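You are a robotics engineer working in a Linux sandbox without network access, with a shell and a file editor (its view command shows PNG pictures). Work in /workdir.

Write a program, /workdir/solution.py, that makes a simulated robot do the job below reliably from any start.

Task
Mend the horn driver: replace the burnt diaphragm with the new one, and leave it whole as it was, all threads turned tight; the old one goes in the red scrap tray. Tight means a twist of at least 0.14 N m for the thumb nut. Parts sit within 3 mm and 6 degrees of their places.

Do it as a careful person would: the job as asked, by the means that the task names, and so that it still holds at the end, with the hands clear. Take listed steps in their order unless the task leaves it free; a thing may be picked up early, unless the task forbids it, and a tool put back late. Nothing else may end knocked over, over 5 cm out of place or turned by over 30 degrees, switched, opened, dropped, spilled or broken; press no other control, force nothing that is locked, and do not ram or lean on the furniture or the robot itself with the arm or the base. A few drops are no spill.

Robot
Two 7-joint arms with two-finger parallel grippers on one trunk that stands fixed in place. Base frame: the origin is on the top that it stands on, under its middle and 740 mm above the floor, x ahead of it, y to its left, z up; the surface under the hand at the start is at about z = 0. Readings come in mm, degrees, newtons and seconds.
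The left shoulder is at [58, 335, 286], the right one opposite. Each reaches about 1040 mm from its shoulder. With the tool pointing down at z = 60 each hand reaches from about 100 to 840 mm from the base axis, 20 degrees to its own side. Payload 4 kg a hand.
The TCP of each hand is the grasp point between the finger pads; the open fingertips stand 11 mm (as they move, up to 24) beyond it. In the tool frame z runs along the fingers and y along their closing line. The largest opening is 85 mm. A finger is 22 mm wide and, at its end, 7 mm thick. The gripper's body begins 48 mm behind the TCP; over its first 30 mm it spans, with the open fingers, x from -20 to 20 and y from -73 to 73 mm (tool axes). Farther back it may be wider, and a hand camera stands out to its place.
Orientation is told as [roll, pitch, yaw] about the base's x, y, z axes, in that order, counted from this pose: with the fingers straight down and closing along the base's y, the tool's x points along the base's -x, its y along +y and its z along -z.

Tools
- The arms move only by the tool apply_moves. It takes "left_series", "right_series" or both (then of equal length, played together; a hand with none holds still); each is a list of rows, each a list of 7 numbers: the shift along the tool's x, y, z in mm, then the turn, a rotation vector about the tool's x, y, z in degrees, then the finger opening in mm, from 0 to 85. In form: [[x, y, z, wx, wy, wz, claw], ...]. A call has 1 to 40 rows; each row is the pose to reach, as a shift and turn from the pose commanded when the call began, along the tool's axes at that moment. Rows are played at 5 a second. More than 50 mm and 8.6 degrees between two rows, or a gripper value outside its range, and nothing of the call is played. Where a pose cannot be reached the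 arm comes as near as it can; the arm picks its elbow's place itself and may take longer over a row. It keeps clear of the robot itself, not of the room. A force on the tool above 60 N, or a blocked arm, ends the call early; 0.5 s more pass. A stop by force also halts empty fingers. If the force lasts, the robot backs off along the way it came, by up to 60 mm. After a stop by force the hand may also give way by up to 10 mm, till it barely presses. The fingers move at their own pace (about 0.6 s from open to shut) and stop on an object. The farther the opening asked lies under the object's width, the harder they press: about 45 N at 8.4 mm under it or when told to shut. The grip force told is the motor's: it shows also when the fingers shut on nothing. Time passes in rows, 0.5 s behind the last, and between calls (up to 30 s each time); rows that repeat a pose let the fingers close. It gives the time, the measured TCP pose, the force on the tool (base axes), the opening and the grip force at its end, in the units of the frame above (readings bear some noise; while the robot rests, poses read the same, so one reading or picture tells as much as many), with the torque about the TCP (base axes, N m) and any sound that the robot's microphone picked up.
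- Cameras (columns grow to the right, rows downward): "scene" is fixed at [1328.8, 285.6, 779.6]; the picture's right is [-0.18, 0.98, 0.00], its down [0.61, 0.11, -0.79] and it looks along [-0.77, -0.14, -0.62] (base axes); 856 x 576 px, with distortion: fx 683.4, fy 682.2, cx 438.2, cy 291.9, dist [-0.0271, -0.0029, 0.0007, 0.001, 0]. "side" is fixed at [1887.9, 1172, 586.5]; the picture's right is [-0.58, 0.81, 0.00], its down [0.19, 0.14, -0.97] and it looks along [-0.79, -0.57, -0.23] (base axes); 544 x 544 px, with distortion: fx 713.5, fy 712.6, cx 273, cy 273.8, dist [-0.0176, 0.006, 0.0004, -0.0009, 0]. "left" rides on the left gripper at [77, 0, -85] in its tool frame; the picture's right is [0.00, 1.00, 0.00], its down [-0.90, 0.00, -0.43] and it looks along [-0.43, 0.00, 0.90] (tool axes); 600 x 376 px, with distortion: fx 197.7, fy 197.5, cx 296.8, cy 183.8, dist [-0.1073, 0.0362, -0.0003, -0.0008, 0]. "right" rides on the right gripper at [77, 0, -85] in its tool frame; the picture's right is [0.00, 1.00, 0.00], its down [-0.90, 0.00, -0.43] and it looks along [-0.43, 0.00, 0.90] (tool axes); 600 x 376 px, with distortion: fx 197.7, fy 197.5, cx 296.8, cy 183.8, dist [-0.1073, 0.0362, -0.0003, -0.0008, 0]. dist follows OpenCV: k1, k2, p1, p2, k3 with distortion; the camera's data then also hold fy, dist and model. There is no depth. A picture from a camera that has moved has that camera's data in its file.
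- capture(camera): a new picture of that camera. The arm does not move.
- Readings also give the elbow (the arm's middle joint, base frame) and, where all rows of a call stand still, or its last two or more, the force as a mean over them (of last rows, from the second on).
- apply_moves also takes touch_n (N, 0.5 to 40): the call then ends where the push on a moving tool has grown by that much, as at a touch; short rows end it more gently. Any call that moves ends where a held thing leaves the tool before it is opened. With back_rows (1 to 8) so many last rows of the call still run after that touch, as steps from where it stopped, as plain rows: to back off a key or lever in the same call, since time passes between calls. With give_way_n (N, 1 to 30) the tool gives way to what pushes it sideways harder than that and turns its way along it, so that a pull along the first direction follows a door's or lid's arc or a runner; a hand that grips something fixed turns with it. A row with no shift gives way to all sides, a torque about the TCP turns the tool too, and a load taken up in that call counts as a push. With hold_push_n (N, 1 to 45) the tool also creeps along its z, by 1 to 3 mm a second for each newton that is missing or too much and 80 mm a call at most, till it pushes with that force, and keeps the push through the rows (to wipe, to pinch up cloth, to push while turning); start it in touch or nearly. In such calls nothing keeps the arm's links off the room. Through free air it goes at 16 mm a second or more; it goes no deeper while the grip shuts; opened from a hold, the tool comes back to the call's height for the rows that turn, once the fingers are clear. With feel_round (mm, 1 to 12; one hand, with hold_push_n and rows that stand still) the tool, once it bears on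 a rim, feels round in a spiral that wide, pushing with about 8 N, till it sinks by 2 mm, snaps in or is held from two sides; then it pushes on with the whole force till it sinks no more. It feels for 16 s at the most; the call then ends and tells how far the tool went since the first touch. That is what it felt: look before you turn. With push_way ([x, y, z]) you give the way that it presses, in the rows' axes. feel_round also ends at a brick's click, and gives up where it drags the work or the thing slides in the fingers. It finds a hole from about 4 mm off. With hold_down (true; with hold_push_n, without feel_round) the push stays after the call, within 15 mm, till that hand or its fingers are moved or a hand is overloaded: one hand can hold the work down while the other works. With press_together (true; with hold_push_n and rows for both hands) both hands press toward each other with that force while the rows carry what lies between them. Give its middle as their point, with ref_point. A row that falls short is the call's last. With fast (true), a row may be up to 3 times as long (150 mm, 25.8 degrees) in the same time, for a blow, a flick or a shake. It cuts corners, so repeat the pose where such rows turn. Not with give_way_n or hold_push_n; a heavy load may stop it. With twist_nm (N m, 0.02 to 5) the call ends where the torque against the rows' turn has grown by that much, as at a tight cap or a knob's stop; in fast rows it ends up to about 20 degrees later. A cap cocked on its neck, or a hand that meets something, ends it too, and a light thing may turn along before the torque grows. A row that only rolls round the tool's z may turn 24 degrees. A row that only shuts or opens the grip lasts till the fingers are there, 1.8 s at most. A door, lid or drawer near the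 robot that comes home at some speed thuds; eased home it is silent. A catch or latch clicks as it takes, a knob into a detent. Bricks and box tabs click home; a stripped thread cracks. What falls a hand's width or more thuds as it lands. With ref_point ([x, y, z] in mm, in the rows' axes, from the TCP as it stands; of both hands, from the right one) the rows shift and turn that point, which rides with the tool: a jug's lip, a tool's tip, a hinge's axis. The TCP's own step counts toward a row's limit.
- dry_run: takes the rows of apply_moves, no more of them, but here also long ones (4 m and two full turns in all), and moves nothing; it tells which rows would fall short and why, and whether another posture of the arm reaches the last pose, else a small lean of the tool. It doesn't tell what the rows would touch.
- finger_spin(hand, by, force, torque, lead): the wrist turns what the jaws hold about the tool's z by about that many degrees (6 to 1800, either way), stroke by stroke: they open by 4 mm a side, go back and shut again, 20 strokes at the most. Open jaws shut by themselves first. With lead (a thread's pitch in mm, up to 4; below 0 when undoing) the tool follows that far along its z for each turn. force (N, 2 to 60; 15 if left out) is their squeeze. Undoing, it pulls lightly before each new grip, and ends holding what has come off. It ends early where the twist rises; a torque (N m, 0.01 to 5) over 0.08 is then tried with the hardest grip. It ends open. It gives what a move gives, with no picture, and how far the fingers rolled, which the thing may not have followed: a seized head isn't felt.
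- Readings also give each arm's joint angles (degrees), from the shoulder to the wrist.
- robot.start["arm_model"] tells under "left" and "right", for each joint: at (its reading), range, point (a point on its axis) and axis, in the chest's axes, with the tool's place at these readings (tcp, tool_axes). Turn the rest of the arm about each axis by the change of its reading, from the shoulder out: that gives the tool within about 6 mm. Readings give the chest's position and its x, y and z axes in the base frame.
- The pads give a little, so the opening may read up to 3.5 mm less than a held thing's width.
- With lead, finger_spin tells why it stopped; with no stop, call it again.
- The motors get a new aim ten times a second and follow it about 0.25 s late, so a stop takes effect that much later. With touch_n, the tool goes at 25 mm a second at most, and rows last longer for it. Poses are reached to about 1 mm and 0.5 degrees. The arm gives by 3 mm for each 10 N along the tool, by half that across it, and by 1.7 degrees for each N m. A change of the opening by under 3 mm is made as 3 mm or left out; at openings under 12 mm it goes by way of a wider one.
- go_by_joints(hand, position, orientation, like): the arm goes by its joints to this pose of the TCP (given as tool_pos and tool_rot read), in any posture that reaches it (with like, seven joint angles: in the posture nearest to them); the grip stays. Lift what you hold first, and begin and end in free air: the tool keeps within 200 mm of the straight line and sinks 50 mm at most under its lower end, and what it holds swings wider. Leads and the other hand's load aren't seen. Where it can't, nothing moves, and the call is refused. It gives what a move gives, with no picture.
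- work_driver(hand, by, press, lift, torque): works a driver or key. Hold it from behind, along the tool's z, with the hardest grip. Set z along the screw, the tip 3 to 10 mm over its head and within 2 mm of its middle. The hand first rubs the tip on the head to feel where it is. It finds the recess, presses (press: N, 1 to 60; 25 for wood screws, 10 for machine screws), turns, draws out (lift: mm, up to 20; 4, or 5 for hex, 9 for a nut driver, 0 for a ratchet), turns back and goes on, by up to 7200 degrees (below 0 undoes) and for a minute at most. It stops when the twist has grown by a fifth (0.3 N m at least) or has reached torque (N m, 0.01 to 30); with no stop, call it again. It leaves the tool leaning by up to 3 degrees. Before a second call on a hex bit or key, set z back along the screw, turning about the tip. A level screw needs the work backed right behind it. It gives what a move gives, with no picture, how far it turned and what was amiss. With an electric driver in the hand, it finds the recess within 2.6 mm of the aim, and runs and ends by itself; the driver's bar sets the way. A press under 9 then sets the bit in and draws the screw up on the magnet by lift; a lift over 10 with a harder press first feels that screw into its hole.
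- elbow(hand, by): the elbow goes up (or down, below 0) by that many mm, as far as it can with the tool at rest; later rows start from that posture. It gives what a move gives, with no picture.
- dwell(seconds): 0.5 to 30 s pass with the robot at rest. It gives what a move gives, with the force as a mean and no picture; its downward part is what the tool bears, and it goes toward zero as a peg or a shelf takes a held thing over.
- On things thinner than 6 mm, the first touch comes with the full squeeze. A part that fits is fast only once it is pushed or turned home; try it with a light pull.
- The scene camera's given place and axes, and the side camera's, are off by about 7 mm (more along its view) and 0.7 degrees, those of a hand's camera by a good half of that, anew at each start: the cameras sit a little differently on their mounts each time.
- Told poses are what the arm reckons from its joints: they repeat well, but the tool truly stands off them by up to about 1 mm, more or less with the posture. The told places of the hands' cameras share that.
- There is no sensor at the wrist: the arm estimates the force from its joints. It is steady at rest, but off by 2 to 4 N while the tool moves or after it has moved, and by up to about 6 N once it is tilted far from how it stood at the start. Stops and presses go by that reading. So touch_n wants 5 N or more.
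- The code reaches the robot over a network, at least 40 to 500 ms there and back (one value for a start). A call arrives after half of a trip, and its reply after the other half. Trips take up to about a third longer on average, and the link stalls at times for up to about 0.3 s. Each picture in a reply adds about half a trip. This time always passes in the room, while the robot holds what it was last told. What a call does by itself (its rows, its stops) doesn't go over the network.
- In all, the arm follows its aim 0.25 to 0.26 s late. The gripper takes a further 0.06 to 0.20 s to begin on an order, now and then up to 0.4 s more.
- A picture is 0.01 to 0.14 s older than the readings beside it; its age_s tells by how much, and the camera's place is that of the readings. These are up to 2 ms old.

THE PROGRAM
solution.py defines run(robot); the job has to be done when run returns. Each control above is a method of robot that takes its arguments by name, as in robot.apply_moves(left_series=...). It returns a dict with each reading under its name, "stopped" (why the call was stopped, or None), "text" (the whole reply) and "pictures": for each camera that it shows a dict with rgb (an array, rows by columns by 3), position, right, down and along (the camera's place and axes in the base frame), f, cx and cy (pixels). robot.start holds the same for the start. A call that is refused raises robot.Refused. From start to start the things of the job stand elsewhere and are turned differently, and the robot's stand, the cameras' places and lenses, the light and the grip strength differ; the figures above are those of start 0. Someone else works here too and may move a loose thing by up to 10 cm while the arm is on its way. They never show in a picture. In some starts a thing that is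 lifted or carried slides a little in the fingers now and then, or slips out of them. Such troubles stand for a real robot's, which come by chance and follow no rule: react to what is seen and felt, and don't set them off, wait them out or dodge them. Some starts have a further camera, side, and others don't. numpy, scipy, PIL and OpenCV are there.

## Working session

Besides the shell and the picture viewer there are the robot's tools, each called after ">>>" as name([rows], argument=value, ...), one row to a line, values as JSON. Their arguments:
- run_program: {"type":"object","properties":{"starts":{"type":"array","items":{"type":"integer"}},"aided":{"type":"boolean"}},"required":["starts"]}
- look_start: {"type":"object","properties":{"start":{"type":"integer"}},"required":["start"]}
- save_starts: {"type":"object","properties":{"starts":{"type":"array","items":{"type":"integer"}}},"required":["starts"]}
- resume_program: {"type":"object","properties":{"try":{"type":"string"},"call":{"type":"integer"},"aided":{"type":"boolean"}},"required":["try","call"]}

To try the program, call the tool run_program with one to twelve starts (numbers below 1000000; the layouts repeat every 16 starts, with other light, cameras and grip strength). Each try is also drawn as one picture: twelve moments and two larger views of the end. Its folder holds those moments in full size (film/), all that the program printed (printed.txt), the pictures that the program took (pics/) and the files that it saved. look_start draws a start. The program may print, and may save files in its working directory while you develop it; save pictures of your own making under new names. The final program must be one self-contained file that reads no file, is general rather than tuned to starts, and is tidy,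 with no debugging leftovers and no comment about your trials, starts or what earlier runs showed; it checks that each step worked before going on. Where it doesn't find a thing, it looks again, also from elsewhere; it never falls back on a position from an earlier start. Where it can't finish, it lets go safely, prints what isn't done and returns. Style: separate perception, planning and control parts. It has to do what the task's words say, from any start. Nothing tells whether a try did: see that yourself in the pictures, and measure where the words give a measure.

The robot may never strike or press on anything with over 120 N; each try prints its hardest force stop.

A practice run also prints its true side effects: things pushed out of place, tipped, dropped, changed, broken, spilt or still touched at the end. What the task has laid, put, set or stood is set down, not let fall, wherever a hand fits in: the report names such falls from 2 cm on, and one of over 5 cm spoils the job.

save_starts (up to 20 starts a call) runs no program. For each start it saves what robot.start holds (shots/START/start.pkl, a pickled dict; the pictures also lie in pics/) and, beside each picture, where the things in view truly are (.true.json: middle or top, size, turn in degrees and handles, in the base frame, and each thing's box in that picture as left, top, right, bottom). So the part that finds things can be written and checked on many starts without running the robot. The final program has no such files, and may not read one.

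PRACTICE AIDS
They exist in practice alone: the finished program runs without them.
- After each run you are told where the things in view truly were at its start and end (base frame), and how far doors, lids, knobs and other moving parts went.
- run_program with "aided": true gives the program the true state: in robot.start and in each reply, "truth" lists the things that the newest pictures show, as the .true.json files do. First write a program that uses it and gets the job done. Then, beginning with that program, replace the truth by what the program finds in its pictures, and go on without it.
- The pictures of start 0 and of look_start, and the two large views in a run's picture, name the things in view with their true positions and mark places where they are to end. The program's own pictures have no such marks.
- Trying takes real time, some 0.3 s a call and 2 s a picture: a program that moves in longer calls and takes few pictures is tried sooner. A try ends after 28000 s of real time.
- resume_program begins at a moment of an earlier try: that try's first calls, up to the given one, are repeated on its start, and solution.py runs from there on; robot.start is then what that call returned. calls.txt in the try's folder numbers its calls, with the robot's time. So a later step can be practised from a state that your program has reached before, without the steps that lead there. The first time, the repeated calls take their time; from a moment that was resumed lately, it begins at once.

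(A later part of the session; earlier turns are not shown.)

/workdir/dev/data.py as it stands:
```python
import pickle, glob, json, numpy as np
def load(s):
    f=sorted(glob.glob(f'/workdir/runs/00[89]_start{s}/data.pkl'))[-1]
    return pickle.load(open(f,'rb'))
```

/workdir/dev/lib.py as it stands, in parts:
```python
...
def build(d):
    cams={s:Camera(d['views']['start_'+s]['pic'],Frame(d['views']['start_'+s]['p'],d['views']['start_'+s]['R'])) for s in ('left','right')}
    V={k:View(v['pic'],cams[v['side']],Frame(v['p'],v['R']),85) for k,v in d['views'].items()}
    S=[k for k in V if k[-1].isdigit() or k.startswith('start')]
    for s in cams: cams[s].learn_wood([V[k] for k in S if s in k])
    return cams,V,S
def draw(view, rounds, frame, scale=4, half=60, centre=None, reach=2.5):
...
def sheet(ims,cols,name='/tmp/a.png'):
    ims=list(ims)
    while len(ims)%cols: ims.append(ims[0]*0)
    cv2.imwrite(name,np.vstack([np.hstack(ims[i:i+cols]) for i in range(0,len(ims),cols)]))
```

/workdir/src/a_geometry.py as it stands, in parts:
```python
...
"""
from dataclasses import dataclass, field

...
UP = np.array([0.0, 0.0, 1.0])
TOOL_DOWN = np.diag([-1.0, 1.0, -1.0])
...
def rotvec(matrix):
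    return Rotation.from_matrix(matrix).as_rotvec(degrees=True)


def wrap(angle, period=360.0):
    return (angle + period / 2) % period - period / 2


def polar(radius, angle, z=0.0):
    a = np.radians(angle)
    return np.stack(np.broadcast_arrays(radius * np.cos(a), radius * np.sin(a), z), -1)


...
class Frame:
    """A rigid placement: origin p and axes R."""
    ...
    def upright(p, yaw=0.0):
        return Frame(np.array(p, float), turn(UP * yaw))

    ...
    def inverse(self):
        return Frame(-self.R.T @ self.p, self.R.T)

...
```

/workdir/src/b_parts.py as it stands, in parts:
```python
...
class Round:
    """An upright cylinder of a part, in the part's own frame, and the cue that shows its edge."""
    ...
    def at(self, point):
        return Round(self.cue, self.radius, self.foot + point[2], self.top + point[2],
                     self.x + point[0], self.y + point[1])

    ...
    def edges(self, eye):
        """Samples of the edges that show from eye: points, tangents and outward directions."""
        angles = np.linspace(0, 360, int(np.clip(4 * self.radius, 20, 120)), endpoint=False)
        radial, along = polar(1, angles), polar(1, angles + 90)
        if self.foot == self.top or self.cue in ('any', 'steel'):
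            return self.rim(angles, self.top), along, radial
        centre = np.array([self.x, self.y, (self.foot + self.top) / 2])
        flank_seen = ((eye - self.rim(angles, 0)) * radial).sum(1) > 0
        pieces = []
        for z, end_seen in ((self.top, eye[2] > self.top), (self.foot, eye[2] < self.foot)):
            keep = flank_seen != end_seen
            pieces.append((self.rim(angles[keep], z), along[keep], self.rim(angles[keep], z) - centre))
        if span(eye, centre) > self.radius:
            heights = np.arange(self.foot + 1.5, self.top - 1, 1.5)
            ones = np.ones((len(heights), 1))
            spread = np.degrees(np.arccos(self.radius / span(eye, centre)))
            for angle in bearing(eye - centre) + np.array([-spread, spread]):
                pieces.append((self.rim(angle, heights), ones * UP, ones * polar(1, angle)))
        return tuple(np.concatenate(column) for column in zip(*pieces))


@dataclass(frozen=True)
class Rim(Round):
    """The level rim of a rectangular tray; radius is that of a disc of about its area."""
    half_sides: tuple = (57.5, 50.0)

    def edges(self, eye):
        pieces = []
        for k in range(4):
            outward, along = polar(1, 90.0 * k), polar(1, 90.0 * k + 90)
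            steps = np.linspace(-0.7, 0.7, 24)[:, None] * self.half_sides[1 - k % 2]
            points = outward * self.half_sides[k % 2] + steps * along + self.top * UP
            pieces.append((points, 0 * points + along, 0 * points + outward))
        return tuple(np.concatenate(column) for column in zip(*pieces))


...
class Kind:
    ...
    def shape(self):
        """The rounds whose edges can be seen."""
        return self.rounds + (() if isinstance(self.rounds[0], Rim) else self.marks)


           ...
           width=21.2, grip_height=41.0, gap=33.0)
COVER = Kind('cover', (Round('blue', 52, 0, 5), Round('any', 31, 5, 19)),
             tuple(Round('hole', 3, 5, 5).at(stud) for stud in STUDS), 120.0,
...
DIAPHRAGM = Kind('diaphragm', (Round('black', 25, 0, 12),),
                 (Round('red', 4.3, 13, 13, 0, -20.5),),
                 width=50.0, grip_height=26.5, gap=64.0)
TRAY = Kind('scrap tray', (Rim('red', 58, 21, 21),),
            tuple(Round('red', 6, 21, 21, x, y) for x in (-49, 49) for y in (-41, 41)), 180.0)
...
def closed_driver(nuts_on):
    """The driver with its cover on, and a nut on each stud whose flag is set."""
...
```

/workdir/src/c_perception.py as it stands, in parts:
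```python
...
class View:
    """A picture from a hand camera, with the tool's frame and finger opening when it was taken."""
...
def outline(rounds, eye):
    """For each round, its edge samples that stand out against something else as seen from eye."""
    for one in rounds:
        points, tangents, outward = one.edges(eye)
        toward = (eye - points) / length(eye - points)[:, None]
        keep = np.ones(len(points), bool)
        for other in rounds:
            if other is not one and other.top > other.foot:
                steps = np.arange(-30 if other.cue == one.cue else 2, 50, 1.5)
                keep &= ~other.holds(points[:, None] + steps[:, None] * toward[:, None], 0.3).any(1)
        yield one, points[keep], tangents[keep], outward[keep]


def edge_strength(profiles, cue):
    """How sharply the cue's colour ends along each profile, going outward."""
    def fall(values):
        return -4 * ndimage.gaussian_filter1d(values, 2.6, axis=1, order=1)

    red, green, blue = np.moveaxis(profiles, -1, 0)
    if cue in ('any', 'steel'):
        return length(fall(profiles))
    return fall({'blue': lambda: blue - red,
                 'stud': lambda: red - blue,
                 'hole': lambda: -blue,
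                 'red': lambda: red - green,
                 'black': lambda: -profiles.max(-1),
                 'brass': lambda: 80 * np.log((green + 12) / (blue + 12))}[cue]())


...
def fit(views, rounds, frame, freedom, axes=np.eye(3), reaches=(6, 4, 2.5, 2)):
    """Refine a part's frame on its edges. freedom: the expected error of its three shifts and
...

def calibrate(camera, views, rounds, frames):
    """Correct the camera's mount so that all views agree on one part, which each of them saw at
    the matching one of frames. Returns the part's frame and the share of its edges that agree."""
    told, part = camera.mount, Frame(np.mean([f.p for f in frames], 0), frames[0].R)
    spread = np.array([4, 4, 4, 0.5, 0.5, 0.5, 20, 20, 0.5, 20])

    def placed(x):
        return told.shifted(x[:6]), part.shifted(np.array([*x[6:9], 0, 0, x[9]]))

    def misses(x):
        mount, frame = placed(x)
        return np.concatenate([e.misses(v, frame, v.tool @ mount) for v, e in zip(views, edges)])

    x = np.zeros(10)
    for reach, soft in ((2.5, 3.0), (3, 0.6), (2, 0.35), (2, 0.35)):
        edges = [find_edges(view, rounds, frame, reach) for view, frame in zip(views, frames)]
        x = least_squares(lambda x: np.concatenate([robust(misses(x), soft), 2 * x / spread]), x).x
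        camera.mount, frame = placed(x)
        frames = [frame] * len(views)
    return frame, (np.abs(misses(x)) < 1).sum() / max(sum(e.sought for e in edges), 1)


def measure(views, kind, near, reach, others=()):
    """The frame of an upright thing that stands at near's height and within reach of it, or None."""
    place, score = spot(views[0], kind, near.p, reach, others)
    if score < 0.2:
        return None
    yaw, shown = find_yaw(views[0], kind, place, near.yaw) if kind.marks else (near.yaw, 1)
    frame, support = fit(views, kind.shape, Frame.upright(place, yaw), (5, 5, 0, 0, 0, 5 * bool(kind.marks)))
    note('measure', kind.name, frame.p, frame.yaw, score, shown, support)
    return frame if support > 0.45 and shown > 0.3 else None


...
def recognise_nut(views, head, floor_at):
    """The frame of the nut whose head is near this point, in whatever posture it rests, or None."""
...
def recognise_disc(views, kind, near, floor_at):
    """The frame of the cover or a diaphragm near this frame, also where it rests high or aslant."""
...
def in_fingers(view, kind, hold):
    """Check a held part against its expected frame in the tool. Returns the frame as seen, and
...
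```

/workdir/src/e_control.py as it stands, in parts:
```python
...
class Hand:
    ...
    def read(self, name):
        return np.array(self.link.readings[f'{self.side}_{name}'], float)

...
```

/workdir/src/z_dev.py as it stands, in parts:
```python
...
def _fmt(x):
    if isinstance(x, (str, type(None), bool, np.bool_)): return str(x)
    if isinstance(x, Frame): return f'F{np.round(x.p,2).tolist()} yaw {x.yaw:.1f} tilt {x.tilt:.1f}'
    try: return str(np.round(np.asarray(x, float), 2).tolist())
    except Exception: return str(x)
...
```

View /tmp/a.png

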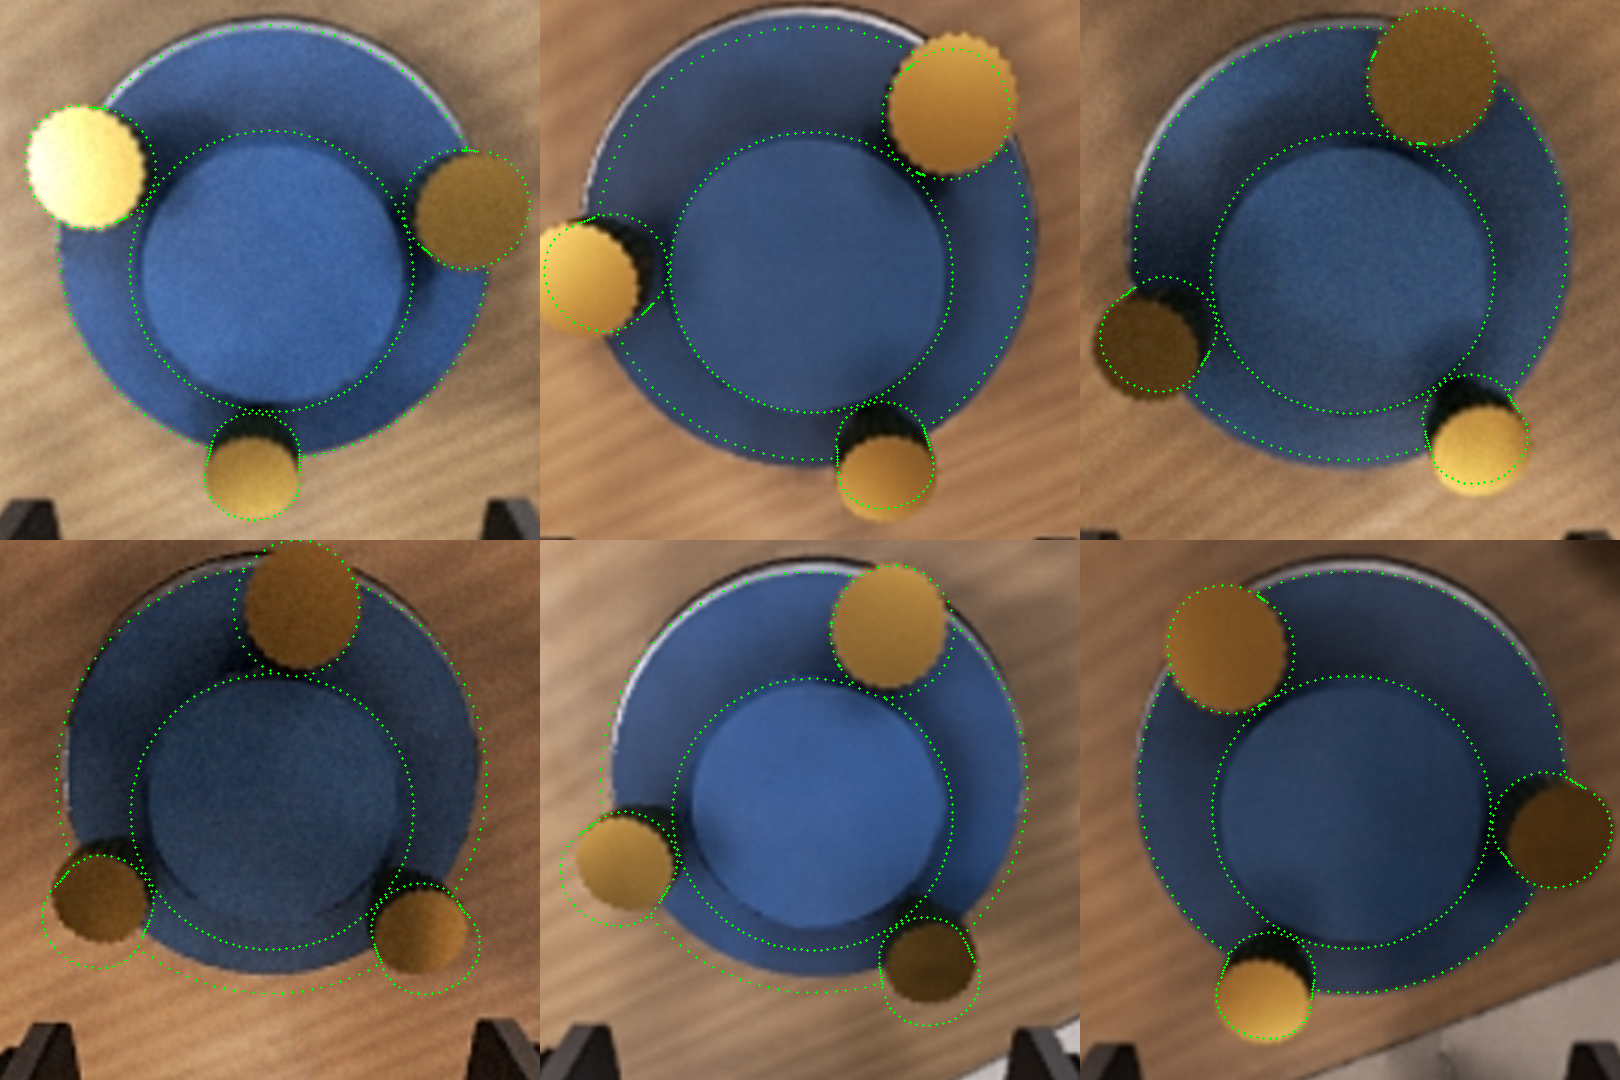

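View /tmp/b.png

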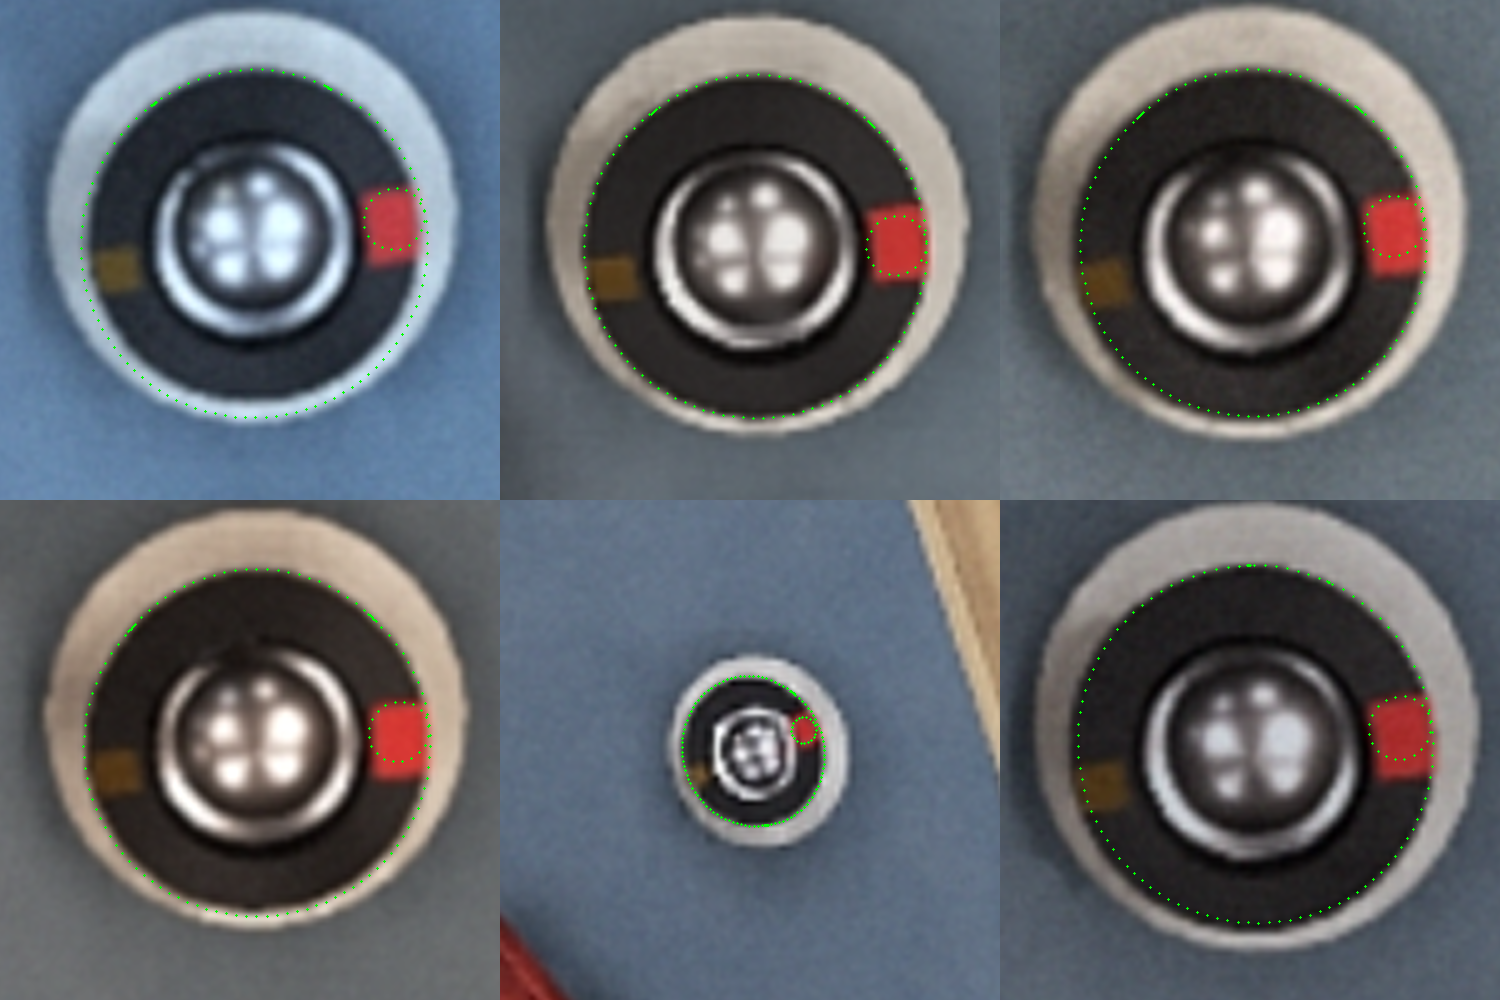

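```bash
cd /workdir; python3 - <<'EOF'
import re
p='src/b_parts.py'; s=open(p).read()
s=s.replace('''class Rim(Round):
    """The level rim of a rectangular tray; radius is that of a disc of about its area."""
    half_sides: tuple = (57.5, 50.0)

    def edges(self, eye):
        pieces = []
        for k in range(4):
            outward, along = polar(1, 90.0 * k), polar(1, 90.0 * k + 90)
            steps = np.linspace(-0.7, 0.7, 24)[:, None] * self.half_sides[1 - k % 2]
            points = outward * self.half_sides[k % 2] + steps * along + self.top * UP
            pieces.append((points, 0 * points + along, 0 * points + outward))
        return tuple(np.concatenate(column) for column in zip(*pieces))
''','''class Oblong(Round):
    """A level rectangle; radius is that of a disc of about its area."""
    half_sides: tuple = (0.0, 0.0)

    def edges(self, eye):
        pieces = []
        for k in range(4):
            outward, along = polar(1, 90.0 * k), polar(1, 90.0 * k + 90)
            steps = np.linspace(-0.65, 0.65, 6 + int(self.radius / 3))[:, None] * self.half_sides[1 - k % 2]
            points = outward * self.half_sides[k % 2] + steps * along + [self.x, self.y, self.top]
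            pieces.append((points, 0 * points + along, 0 * points + outward))
        return tuple(np.concatenate(column) for column in zip(*pieces))
''')
s=s.replace('''        return Round(self.cue, self.radius, self.foot + point[2], self.top + point[2],
                     self.x + point[0], self.y + point[1])''','''        return replace(self, foot=self.foot + point[2], top=self.top + point[2],
                       x=self.x + point[0], y=self.y + point[1])''')
s=s.replace("if self.foot == self.top or self.cue in ('any', 'steel'):","if self.foot == self.top or self.cue == 'steel':")
s=s.replace("return self.rounds + (() if isinstance(self.rounds[0], Rim) else self.marks)","return self.rounds + (() if isinstance(self.rounds[0], Oblong) else self.marks)")
s=s.replace("Round('any', 31, 5, 19)","Round(None, 30.5, 5, 19)")
s=s.replace("(Round('red', 4.3, 13, 13, 0, -20.5),),","(Oblong('red', 5, 13, 13, 0, -20.5, (5.5, 4.3)),),")
s=s.replace("(Rim('red', 58, 21, 21),)","(Oblong('red', 58, 21, 21, 0, 0, (57.5, 50)),)")
open(p,'w').write(s)
p='src/a_geometry.py'; s=open(p).read()
s=s.replace("dataclass, field","dataclass, replace"); open(p,'w').write(s)
p='src/c_perception.py'; s=open(p).read()
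s=s.replace('''    for one in rounds:
        points, tangents, outward = one.edges(eye)
''','''    for one in rounds:
        if one.cue is None:
            continue
        points, tangents, outward = one.edges(eye)
''')
s=s.replace("if cue in ('any', 'steel'):","if cue == 'steel':")
s=s.replace('''def calibrate(camera, views, rounds, frames):
    """Correct the camera's mount so that all views agree on one part, which each of them saw at
    the matching one of frames. Returns the part's frame and the share of its edges that agree."""
    told, part = camera.mount, Frame(np.mean([f.p for f in frames], 0), frames[0].R)''','''def calibrate(camera, views, rounds, frames, floor):
    """Correct the camera's mount so that all views agree on one part, which each of them saw at
    the matching one of frames. Returns the part's frame and the share of its edges that agree."""
    told, part = camera.mount, Frame(np.array([*np.mean([f.p for f in frames], 0)[:2], floor]), frames[0].R)''')
s=s.replace('''    frame, support = fit(views, kind.shape, Frame.upright(place, yaw), (5, 5, 0, 0, 0, 5 * bool(kind.marks)))
''','''    freedom = (5, 5, 0 if views[0].camera.calibrated else 6, 0, 0, 5 * bool(kind.marks))
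    frame, support = fit(views, kind.shape, Frame.upright(place, yaw), freedom, reaches=(9, 6, 4, 2.5, 2))
''')
open(p,'w').write(s)
EOF
cat > dev/t_close.py <<'EOF'
exec(open('/workdir/dev/lib.py').read())
ims=[];ims2=[];ims3=[]
for s in range(16):
    d=load(s); cams,V,S=build(d); tr=d['truth']; print('---',s)
    t0=time.time()
    D=tr['horn driver']; k=closed_driver([1,1,1])
    f=measure([V['driver']],k,Frame.upright([D['centre'][0]+10,D['centre'][1]-10,0],0),40)
    if f: print('   driver err',(f.p[:2]-D['centre'][:2]).round(1),wrap(f.yaw-D['yaw'],120).round(1)); ims.append(draw(V['driver'],k.shape,f,2,85,f([0,0,60])))
    N=tr['new diaphragm']
    f=measure([V['ring']],DIAPHRAGM,Frame.upright([N['centre'][0]+10,N['centre'][1]-10,20],0),40)
    if f: print('   ring err',(f.p[:2]-N['centre'][:2]).round(1),wrap(f.yaw-N['yaw']).round(1)); ims2.append(draw(V['ring'],DIAPHRAGM.shape,f,4,42))
    N=tr['red scrap tray']
    f=measure([V['tray']],TRAY,Frame.upright([N['top'][0]+10,N['top'][1]-10,15],0),40)
sheet(ims,5,'/tmp/a.png');sheet(ims2,5,'/tmp/b.png')
EOF
python3 dev/t_close.py | awk '/---/{printf "\n%s ", $2} /measure/{printf "| %s z%s sup %s ", $3, $(NF-4), $NF} /err/{$1="";printf "%s", $0}'
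python3 - <<'EOF'
import pickle
d=pickle.load(open('/workdir/runs/003_start0/cal0.pkl','rb')); print(); print(d.keys(), d['p']); print([ (t['name'],t.get('centre'),t.get('yaw')) for t in d['truth']])
EOF
```

```text
0 | horn z-0.85] sup 0.67  err [-1.6 4.8] -0.1| diaphragm z13.22] sup 0.96  err [ 2.2 -4.3] -0.3| scrap z9.78] sup 1.0 
1 | horn z-0.37] sup 0.69  err [6.2 0.9] -0.1| diaphragm z20.05] sup 0.99  err [ 3.3 -4.8] 0.0| scrap z14.8] sup 1.0 
2 | horn z6.99] sup 0.77  err [-2.1 3.6] -0.5| diaphragm z20.92] sup 0.96  err [-0.3 2.3] 0.2| scrap z15.38] sup 1.0 
3 | horn z5.13] sup 0.7  err [1.8 5.1] -0.3| diaphragm z19.86] sup 0.99  err [ 0.7 -4.6] -0.1| scrap z15.15] sup 1.0 
4 | horn z4.06] sup 0.73  err [1.5 0. ] -0.1| diaphragm z23.62] sup 0.99  err [-0.6 -1.4] -0.4| scrap z19.02] sup 1.0 
5 | horn z-5.16] sup 0.72  err [-6.9 -3.2] 1.0| diaphragm z18.22] sup 0.99  err [-2.5 -0.4] 0.1| scrap z14.49] sup 1.0 
6 | horn z-9.01] sup 0.68  err [-2.1 -0.5] 0.0| diaphragm z18.54] sup 0.99  err [-3.7 -1.2] 0.6| scrap z14.47] sup 1.0 
7 | horn z-1.97] sup 0.64  err [-3.8 1.1] -0.1| diaphragm z17.36] sup 0.99  err [-1.3 0.4] -0.2| scrap z12.9] sup 1.0 
8 | horn z3.31] sup 0.86  err [-2.7 0.3] 0.3| diaphragm z17.85] sup 1.0  err [ 9. -2.9] 0.2| scrap z20.44] sup 1.0 
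9 | horn z-8.18] sup 0.75  err [ 0.1 -1.8] 0.6| diaphragm z18.23] sup 0.99  err [-2.6 -0.8] -0.5| scrap z14.39] sup 1.0 
10 | horn z2.08] sup 0.75  err [2. 1.] 1.1| diaphragm z18.47] sup 0.96  err [ 0.9 -2.1] 0.5| scrap z14.7] sup 1.0 
11 | horn z-7.39] sup 0.81  err [-4.8 -1.8] -0.8| diaphragm z17.39] sup 1.0  err [6.3 6.3] 0.1| scrap z16.4] sup 1.0 
12 | horn z2.11] sup 0.7  err [ 5.6 -2.3] -0.9| diaphragm z19.93] sup 1.0  err [-2.1 -1.3] -0.2| scrap z15.19] sup 0.76 
13 | horn z1.36] sup 0.78  err [-1.1 -0.7] 0.0| diaphragm z24.4] sup 0.98  err [7. 4.1] -0.4| scrap z19.29] sup 0.96 
14 | horn z2.25] sup 0.82  err [0.8 0.1] 0.1| diaphragm z13.72] sup 1.0  err [5.2 2. ] 1.1| scrap z11.62] sup 1.0 
15 | horn z1.0] sup 0.69  err [-2.3 -0.2] 0.7| diaphragm z24.02] sup 0.99  err [0. 4.] 0.1| scrap z19.28] sup 0.95 
dict_keys(['pic', 'p', 'R', 'truth', 'opening']) [362.2 375.3 114.7]
[('horn driver', [362.0, 375.0, 34.0], 144.0), ('new diaphragm', [733.0, -318.0, 27.0], -1.0), ('driver back cover', [362.0, 375.0, 62.0], 144.0), ('thumb nut', [337.0, 341.0, 71.0], 144.0), ('thumb nut', [404.0, 370.0, 71.0], 144.0), ('thumb nut', [345.0, 413.0, 71.0], 144.0), ('red scrap tray', None, -2.0), ('horn driver leaflet', [606.0, 76.0, 133.0], 4.0), ('teal tour t-shirt', [734.0, 349.0, 41.0], None)]
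```

```bash
cd /workdir; cat > dev/t_cal.py <<'EOF'
exec(open('/workdir/dev/lib.py').read())
cams,V,S=build(load(0)); cam=cams['left']; told=cam.mount
def L(run,n,op=None):
    d=pickle.load(open(f'/workdir/runs/{run}_start0/{n}.pkl','rb')); v=View(d['pic'],cam,Frame(d['p'],d['R']),op or d.get('opening',85)); v.truth=d['truth']; return v
views=[L('003',f'cal{i}') for i in range(4)]
for v in views: print(v.tool.p, Frame(v.tool.p,v.tool.R@TOOL_DOWN).yaw)
k=closed_driver([1,1,1])
frames=[measure([v],k,Frame.upright([360,375,0],24),40) for v in views]
t0=time.time(); f,s=calibrate(cam,views,k.shape,frames,0); cam.calibrated=True
print(_fmt(f),s,cam.mount.p-told.p,rotvec(cam.mount.R@told.R.T),time.time()-t0)
if __name__=='__main__':
  for v in views+[L('003','n0_130')]:
    measure([v],k,f,40)
  sheet([draw(v,k.shape,f,4,90,f([0,0,60])) for v in views],2)
EOF
python3 dev/t_cal.py
```

```text
[362.2 375.3 114.7] -29.999999999999996
[361.5 375.3 114.5] -120.09947639949652
[362.2 374.8 115.4] 150.40008726650692
[362.  375.5 115.2] 60.10008726650691
    0.0 measure horn driver [357.12, 373.58, -1.47] 23.03 0.79 0.93 0.68
    0.0 measure horn driver [360.54, 379.49, -1.56] 23.67 0.76 0.67 0.73
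    0.0 measure horn driver [366.47, 376.21, -1.37] 23.55 0.65 0.98 0.71
    0.0 measure horn driver [363.16, 369.48, -1.03] 24.9 0.72 0.68 0.66
F[361.72, 374.81, -0.01] yaw 23.4 tilt 0.0 0.6924546322827125 [-3.61907825  2.32896865 -1.43527569] [-0.4365165   0.02597591 -0.04716667] 0.2557857036590576
    0.0 measure horn driver [361.85, 374.93, -0.01] 22.87 0.8 0.99 0.7
    0.0 measure horn driver [361.73, 374.71, -0.01] 23.64 0.78 0.67 0.74
    0.0 measure horn driver [361.7, 375.0, -0.01] 23.54 0.66 0.91 0.7
    0.0 measure horn driver [361.58, 374.63, -0.01] 23.58 0.73 0.7 0.66
    0.0 measure horn driver [361.83, 375.33, -0.01] 23.42 0.73 0.76 0.73
```

View /tmp/a.png

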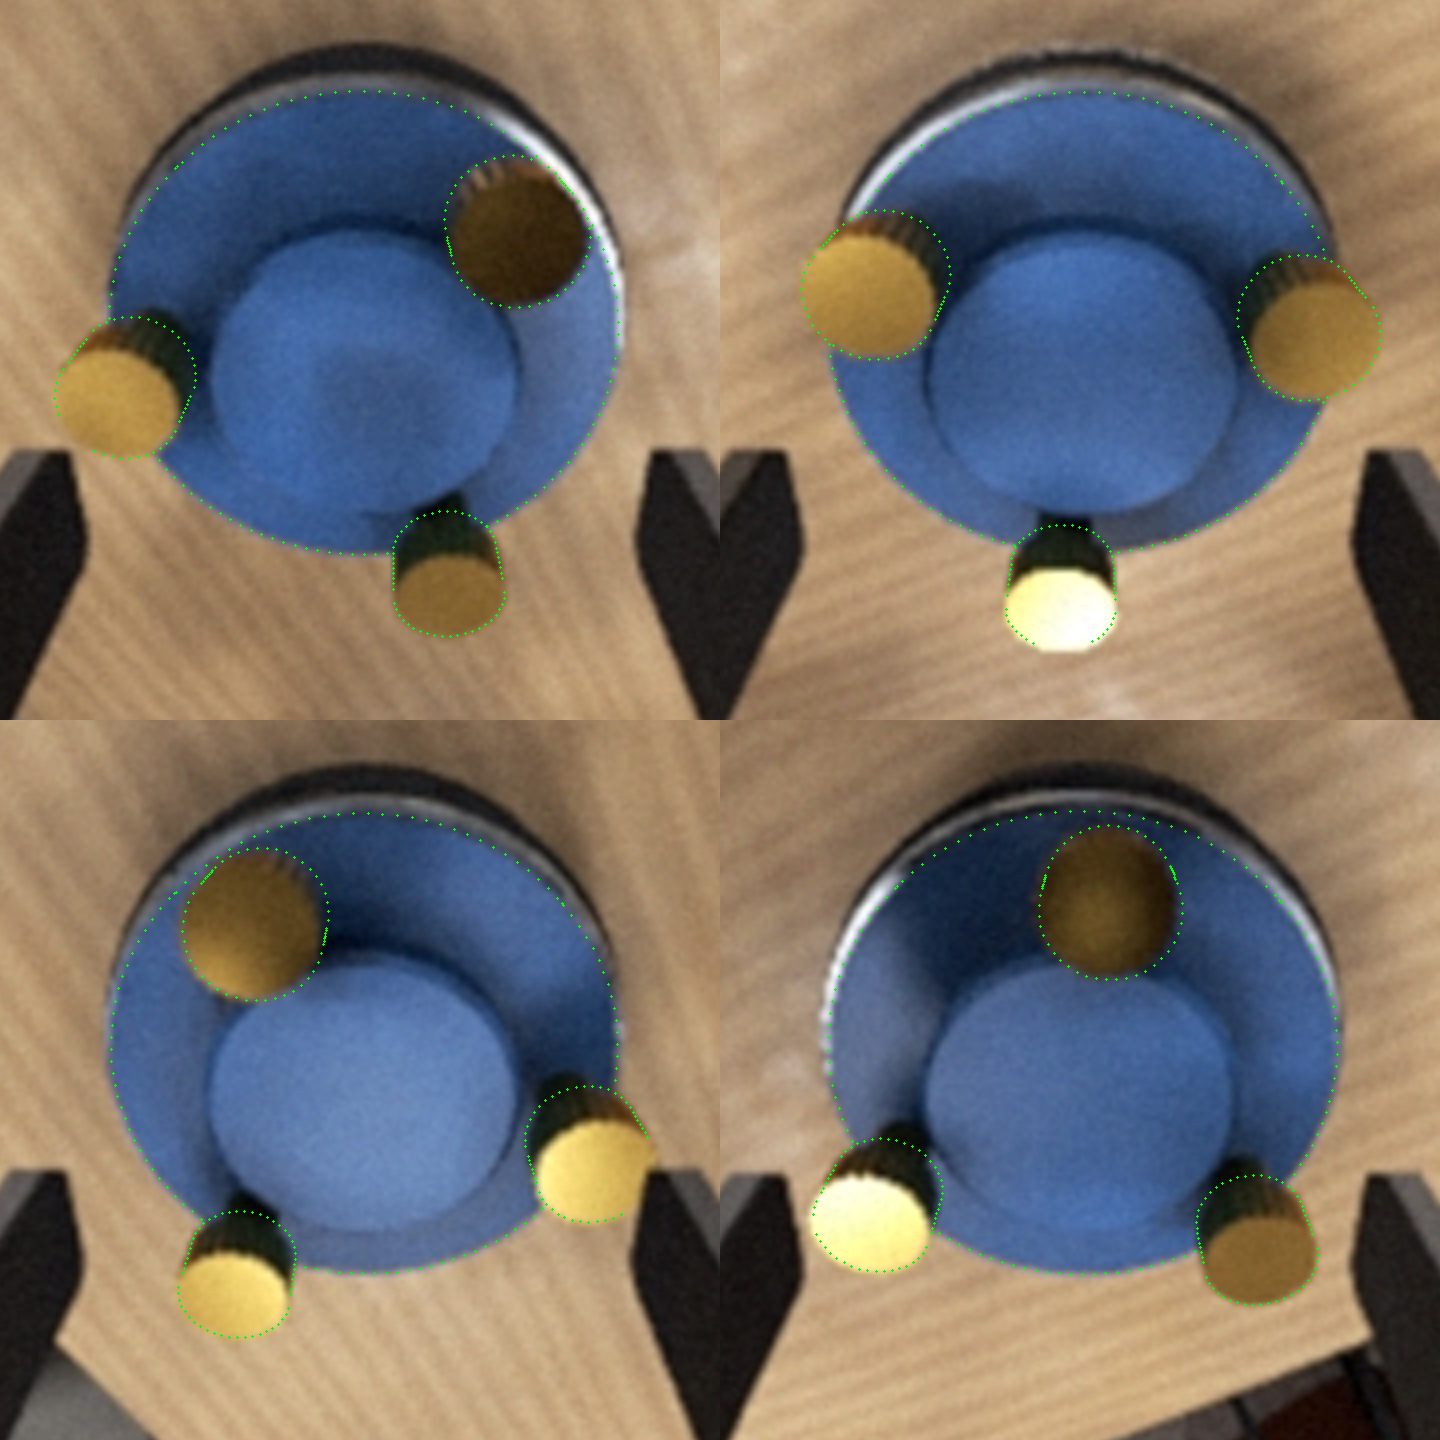

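```bash
cd /workdir; sed -i "s/'brass': lambda: 80 \* np.log((green + 12) \/ (blue + 12))}/'brass': lambda: 0.3 * green - blue}/" src/c_perception.py; python3 dev/t_cal.py | tail -6
cat > dev/t_rest.py <<'EOF'
__name__='x'
exec(open('/workdir/dev/t_cal.py').read())
import glob
for run in ('003','005','006','007'):
    for f_ in sorted(glob.glob(f'/workdir/runs/{run}_start0/*.pkl')):
        n=os.path.basename(f_)[:-4]; d=pickle.load(open(f_,'rb'))
        if n.startswith(('cal','tight','spun')): continue
        print(run,n,np.round(d['p']),round(Frame(d['p'],d['R']@TOOL_DOWN).yaw),d.get('opening'),'; '.join(f"{t['name'][:9]} {t.get('centre')} {t.get('yaw')}" for t in d['truth'] if t['name'][:5] in ('thumb','drive','burnt') ).replace('.0',''))
EOF
python3 dev/t_rest.py | tail -n +10
```

```text
F[361.8, 374.76, -0.02] yaw 23.7 tilt 0.0 0.7619502868068834 [-3.93793835  2.96186135 -1.36119708] [-0.21463676  0.11840024 -0.05801819] 0.22794294357299805
    0.0 measure horn driver [361.88, 374.8, -0.02] 23.7 0.8 0.99 0.84
    0.0 measure horn driver [361.76, 374.73, -0.02] 23.55 0.78 0.68 0.74
    0.0 measure horn driver [361.78, 374.88, -0.02] 23.58 0.66 0.89 0.7
    0.0 measure horn driver [361.72, 374.62, -0.02] 23.54 0.73 0.7 0.75
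    0.0 measure horn driver [361.79, 375.15, -0.02] 23.18 0.73 0.7 0.64
003 lifted [335. 341. 139.] 40 21.2 driver ba [362, 375, 62] 143; thumb nut [336, 341, 111] -5; thumb nut [403, 370, 71] 144; thumb nut [345, 413, 71] 144
003 n0_130 [337. 341. 130.] -170 36.4 driver ba [362, 375, 62] 144; thumb nut [337, 341, 71] 144; thumb nut [404, 370, 71] 144; thumb nut [345, 413, 71] 144
003 n0_98 [337. 342.  98.] -170 36.4 driver ba [362, 375, 62] 144; thumb nut [337, 341, 71] 144; thumb nut [404, 370, 71] 144; thumb nut [345, 413, 71] 144
005 cover100 [362. 375. 100.] -180 85.3 driver ba [361, 374, 62] 143; thumb nut [251, 219, 14] 135; thumb nut [301, 219, 14] -136; thumb nut [351, 220, 14] -135
005 cover130 [362. 376. 130.] -180 85.3 driver ba [361, 374, 62] 143; thumb nut [251, 219, 14] 135; thumb nut [301, 219, 14] -136; thumb nut [351, 220, 14] -135
005 cover80 [362. 374.  80.] -127 70.6 driver ba [361, 374, 62] 143; thumb nut [251, 219, 14] 135; thumb nut [301, 219, 14] -136; thumb nut [351, 220, 14] -135
005 cover_grip [362. 374.  80.] -127 60.8 driver ba [362, 374, 62] 143; thumb nut [251, 219, 14] 135; thumb nut [301, 219, 14] -136; thumb nut [351, 220, 14] -135
005 cover_parked [228. 420. 129.] -127 85.3 driver ba [232, 421, 10] 144; thumb nut [251, 219, 14] 135; thumb nut [301, 219, 14] -136; thumb nut [351, 220, 14] -135; burnt dia [362, 375, 59] 143
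005 cover_up [362. 375. 119.] -127 60.8 driver ba [362, 375, 100] 144; thumb nut [251, 219, 14] 135; thumb nut [301, 219, 14] -136; thumb nut [351, 220, 14] -135
005 held250 [251. 219.  50.] 180 21.2 driver ba [362, 375, 62] 143; thumb nut [250, 219, 23] 134; thumb nut [403, 370, 71] 144; thumb nut [345, 413, 71] 144
005 held300 [300. 220.  50.] -180 21.2 driver ba [362, 374, 62] 143; thumb nut [251, 219, 14] 135; thumb nut [300, 220, 23] -135; thumb nut [345, 413, 71] 143
005 held350 [350. 220.  50.] -180 21.2 driver ba [361, 374, 62] 143; thumb nut [251, 219, 14] 135; thumb nut [301, 219, 14] -136; thumb nut [350, 220, 23] -135
005 off1 [404. 370. 110.] -90 21.2 driver ba [362, 374, 62] 143; thumb nut [251, 219, 14] 135; thumb nut [403, 370, 82] -45; thumb nut [345, 413, 71] 143
005 off2 [345. 413. 109.] -90 21.2 driver ba [361, 374, 62] 143; thumb nut [251, 219, 14] 135; thumb nut [301, 219, 14] -136; thumb nut [345, 413, 82] -45
005 open180 [362. 376. 100.] 180 85.3 driver ba [232, 421, 10] 144; thumb nut [251, 219, 14] 135; thumb nut [301, 219, 14] -136; thumb nut [351, 220, 14] -135; burnt dia [362, 375, 59] 143
005 open270 [362. 375. 100.] 90 85.3 driver ba [232, 421, 10] 144; thumb nut [251, 219, 14] 135; thumb nut [301, 219, 14] -136; thumb nut [351, 220, 14] -135; burnt dia [362, 375, 59] 143
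005 open90 [363. 375. 100.] -90 85.3 driver ba [232, 421, 10] 144; thumb nut [251, 219, 14] 135; thumb nut [301, 219, 14] -136; thumb nut [351, 220, 14] -135; burnt dia [362, 375, 59] 143
005 parked250 [249. 219. 135.] 180 36.4 driver ba [362, 375, 62] 143; thumb nut [251, 219, 14] 135; thumb nut [403, 370, 71] 144; thumb nut [345, 413, 71] 144
005 parked300 [299. 220. 136.] -180 36.4 driver ba [362, 374, 62] 143; thumb nut [251, 219, 14] 135; thumb nut [301, 219, 14] -136; thumb nut [345, 413, 71] 143
005 parked350 [350. 220. 135.] 180 36.4 driver ba [361, 374, 62] 143; thumb nut [251, 219, 14] 135; thumb nut [301, 219, 14] -136; thumb nut [351, 220, 14] -135
006 cover_back [334. 339. 115.] -126 85.3 driver ba [499, 419, 10] 147; thumb nut [251, 219, 14] 135; thumb nut [301, 219, 14] -136; thumb nut [351, 220, 14] -135; burnt dia [362, 375, 59] 143
006 cover_held [361. 375. 105.] -127 40.3 driver ba [499, 419, 10] 147; thumb nut [251, 219, 14] 135; thumb nut [301, 219, 14] -136; thumb nut [351, 220, 14] -135; burnt dia [362, 375, 59] 143
006 nut_held [338. 342. 130.] -90 21.2 driver ba [499, 419, 10] 147; thumb nut [251, 219, 14] 135; thumb nut [301, 219, 14] -136; thumb nut [338, 341, 103] -45; burnt dia [362, 375, 59] 143
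006 nut_on [338. 342. 108.] -90 21.2 driver ba [499, 419, 10] 147; thumb nut [251, 219, 14] 135; thumb nut [301, 219, 14] -136; thumb nut [338, 341, 81] -45; burnt dia [362, 375, 59] 143
006 nut_parked [306. 220.  70.] -180 85.3 driver ba [499, 419, 10] 147; thumb nut [251, 219, 14] 135; thumb nut [301, 219, 14] -136; thumb nut [351, 220, 14] -135; burnt dia [362, 375, 59] 143
006 nut_run0 [338. 342. 108.] -90 31.3 driver ba [499, 419, 10] 147; thumb nut [251, 219, 14] 135; thumb nut [301, 219, 14] -136; thumb nut [316, 357, 63] 16; burnt dia [362, 375, 59] 143
006 nut_run10 [338. 342. 103.] -90 31.3 driver ba [499, 419, 10] 147; thumb nut [251, 219, 14] 135; thumb nut [301, 219, 14] -136; thumb nut [316, 357, 63] 16; burnt dia [362, 375, 59] 143
006 nut_run2 [338. 343. 107.] -90 31.3 driver ba [499, 419, 10] 147; thumb nut [251, 219, 14] 135; thumb nut [301, 219, 14] -136; thumb nut [316, 357, 63] 16; burnt dia [362, 375, 59] 143
006 plate [335. 339.  99.] -126 85.3 driver ba [470, 450, 10] 144; thumb nut [251, 219, 14] 135; thumb nut [301, 219, 14] -136; thumb nut [351, 220, 14] -135; burnt dia [362, 375, 59] 143
006 ring_back [361. 374. 100.] -127 75.6 driver ba [510, 409, 10] 147; thumb nut [251, 219, 14] 135; thumb nut [301, 219, 14] -136; thumb nut [351, 220, 14] -135; burnt dia [362, 375, 59] 143
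006 ring_held [361. 374.  99.] -127 50.0 driver ba [510, 409, 10] 147; thumb nut [251, 219, 14] 135; thumb nut [301, 219, 14] -136; thumb nut [351, 220, 14] -135; burnt dia [361, 374, 80] 143
006 ring_held2 [362. 374. 100.] -127 50.0 driver ba [510, 409, 10] 147; thumb nut [251, 219, 14] 135; thumb nut [301, 219, 14] -136; thumb nut [351, 220, 14] -135; burnt dia [362, 375, 81] 143
006 ring_parked [340. 494. 100.] -127 85.3 driver ba [510, 409, 10] 147; thumb nut [251, 219, 14] 135; thumb nut [301, 219, 14] -136; thumb nut [351, 220, 14] -135; burnt dia [341, 495, 7] 143
006 seat0 [334. 338. 100.] -127 85.3 driver ba [510, 409, 10] 147; thumb nut [251, 219, 14] 135; thumb nut [301, 219, 14] -136; thumb nut [351, 220, 14] -135; burnt dia [341, 495, 7] 143
006 seat1 [361. 375.  85.] -127 85.3 driver ba [510, 409, 10] 147; thumb nut [251, 219, 14] 135; thumb nut [301, 219, 14] -136; thumb nut [351, 220, 14] -135; burnt dia [341, 495, 7] 143
007 cover_back [334. 339. 115.] -127 85.3 driver ba [361, 375, 62] 144; thumb nut [251, 219, 14] 135; thumb nut [301, 219, 14] -136; thumb nut [351, 220, 14] -135
007 cover_held [361. 375. 105.] -127 60.8 driver ba [361, 375, 86] 144; thumb nut [251, 219, 14] 135; thumb nut [301, 219, 14] -136; thumb nut [351, 220, 14] -135
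007 nut_held [336. 341. 130.] -90 21.2 driver ba [361, 375, 62] 144; thumb nut [251, 219, 14] 135; thumb nut [300, 304, 14] 138; thumb nut [336, 340, 103] -45
007 nut_on [335. 342. 103.] -90 21.2 driver ba [360, 375, 62] 143; thumb nut [251, 219, 14] 135; thumb nut [300, 304, 14] 138; thumb nut [335, 341, 76] -45
007 nut_parked [306. 220.  70.] -180 85.3 driver ba [361, 375, 62] 144; thumb nut [251, 219, 14] 135; thumb nut [300, 304, 14] 138; thumb nut [351, 220, 14] -135
007 nut_run0 [335. 342. 103.] -90 31.3 driver ba [360, 375, 62] 143; thumb nut [251, 219, 14] 135; thumb nut [300, 304, 14] 138; thumb nut [335, 341, 75] 137
007 nut_run10 [334. 342.  99.] -90 31.3 driver ba [359, 375, 62] 142; thumb nut [251, 219, 14] 135; thumb nut [300, 304, 14] 138; thumb nut [333, 342, 71] 138
007 nut_run2 [335. 342. 101.] -90 31.3 driver ba [359, 375, 62] 142; thumb nut [251, 219, 14] 135; thumb nut [300, 304, 14] 138; thumb nut [334, 342, 75] 141
```

```bash
cd /workdir; cat > dev/t_rest.py <<'EOF'
__name__='x'
exec(open('/workdir/dev/t_cal.py').read())
print('=====')
ims=[]
def show(v,k,f,half=75,z=10):
    if f is None: print('   NONE'); return
    ims.append(cv2.resize(draw(v,k.shape,f,4,half,f([0,0,z])),(400,400),interpolation=cv2.INTER_AREA))
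D=Frame.upright([362,375,0],143)
for r,n in (('005','cover100'),('005','cover130'),('007','cover_back'),('007','nut_held')):
    v=L(r,n); k=closed_driver([0,0,0]); show(v,k,measure([v],k,D,30),90,60)
for r,n in (('005','open90'),('006','plate'),('006','seat0'),('006','ring_held2'),('007','cover_held')):
    v=L(r,n); k=OPEN_DRIVER; show(v,k,measure([v],k,D,30),100,50)
for r,n in (('005','open90'),('006','plate')):
    v=L(r,n); k=DIAPHRAGM; show(v,k,measure([v],k,Frame.upright([362,375,52],140),10),55)
floor=lambda p:0.0
v=L('005','cover_parked'); show(v,COVER,recognise_disc([v],COVER,Frame.upright([236,425,0],140),floor),60)
v=L('006','ring_parked'); show(v,DIAPHRAGM,recognise_disc([v],DIAPHRAGM,Frame.upright([336,498,0],140),floor),40)
vs=[L('005','parked350'),L('006','nut_parked')]; f=recognise_nut(vs,np.array([353,222,28.]),floor); show(vs[1],NUT,f,30)
vs=[L('007','nut_parked'),L('007','nut_held')]; f=recognise_nut(vs,np.array([303,300,22.]),floor); show(vs[0],NUT,f,30)
vs=[L('006','nut_run10'),L('006','nut_run0')]; f=recognise_nut(vs,np.array([316,357,63.]),lambda p:52); show(vs[0],NUT,f,30)
for r,n,k,h in (('005','held300',NUT,Frame.upright([300,220,9],0)),('007','nut_held',NUT,Frame.upright([336,340.6,89],0)),('006','ring_held2',DIAPHRAGM,Frame.upright([362,374.5,73.5],143)),('007','cover_held',COVER,Frame.upright([361,375,76.5],144))):
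    v=L(r,n); f,ok=in_fingers(v,k,v.tool.inverse()@h); print(ok); show(v,k,v.tool@f,40 if k is NUT else 100)
sheet(ims,5)
EOF
python3 dev/t_rest.py | sed -n '/=====/,$p'
```

```text
=====
    0.0 measure horn driver [361.8, 374.85, 0.0] 144.18 0.93 0.99 0.76
    0.0 measure horn driver [362.19, 373.99, 0.0] 143.54 0.93 0.99 0.97
    0.0 measure horn driver [361.24, 375.41, 0.0] 144.01 0.95 0.97 0.87
    0.0 measure horn driver [361.11, 375.3, 0.0] 143.91 0.94 0.96 0.91
    0.0 measure horn driver [361.33, 374.57, 0.0] 143.4 0.89 0.81 0.87
    0.0 measure horn driver [361.12, 374.51, 0.0] 143.72 0.87 0.88 0.92
    0.0 measure horn driver [361.16, 374.57, 0.0] 143.86 0.96 0.87 0.91
    0.0 measure horn driver [361.22, 374.62, 0.0] 143.67 0.8 0.63 0.62
   NONE
    0.0 measure diaphragm [362.04, 374.06, 52.0] 144.27 0.69 0.86 0.88
    0.0 measure diaphragm [361.97, 375.82, 52.0] 143.02 0.68 0.98 0.56
    0.0 disc cover 0.0 [232.29, 421.58, -0.16] 144.33 0.49 0.68 1.0
    0.0 disc diaphragm 0.0 [340.19, 495.02, 0.19] 143.56 1.3 0.93 0.99
    0.0 nut [351.1, 220.44, 0.0] 0.0 [350.56, 220.59, 21.89] [0.86, 0.69] 0.67 0.73
    0.0 nut [299.68, 304.07, 28.0] 0.0 [299.8, 304.69, 9.34] [0.53, 0.86] 0.7 0.95
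    0.0 nut [311.39, 367.41, 62.8] 90.0 [308.13, 343.94, 29.41] [0.07, 0.2] 0.24 0.26
   NONE
    0.0 held thumb nut [0.07, -0.4, 41.0] [-0.47, -0.09, 1.76] [-0.0, 2.77, -0.0] 0.67 [0.19, -0.11, 0.11] [0.0, 0.04, 0.0]
True
    0.0 held thumb nut [-0.34, -0.66, 41.29] [-1.73, 0.16, 2.63] [0.0, 3.87, -0.0] 1.0 [-0.39, 0.26, -0.24] [-0.0, 0.12, -0.0]
False
    0.0 held diaphragm [0.29, 0.2, 26.6] [-0.42, -0.51, -1.37] [0.0, -1.11, -0.82] 0.96 [-0.43, -0.52, -1.26] [-0.0, -0.82, -0.78]
True
    0.0 held cover [-0.05, -0.4, 28.4] [-0.23, 0.35, -0.09] [0.0, 0.73, 0.07] 0.94 [-0.25, 0.34, -0.16] [0.0, 0.33, 0.05]
True
```

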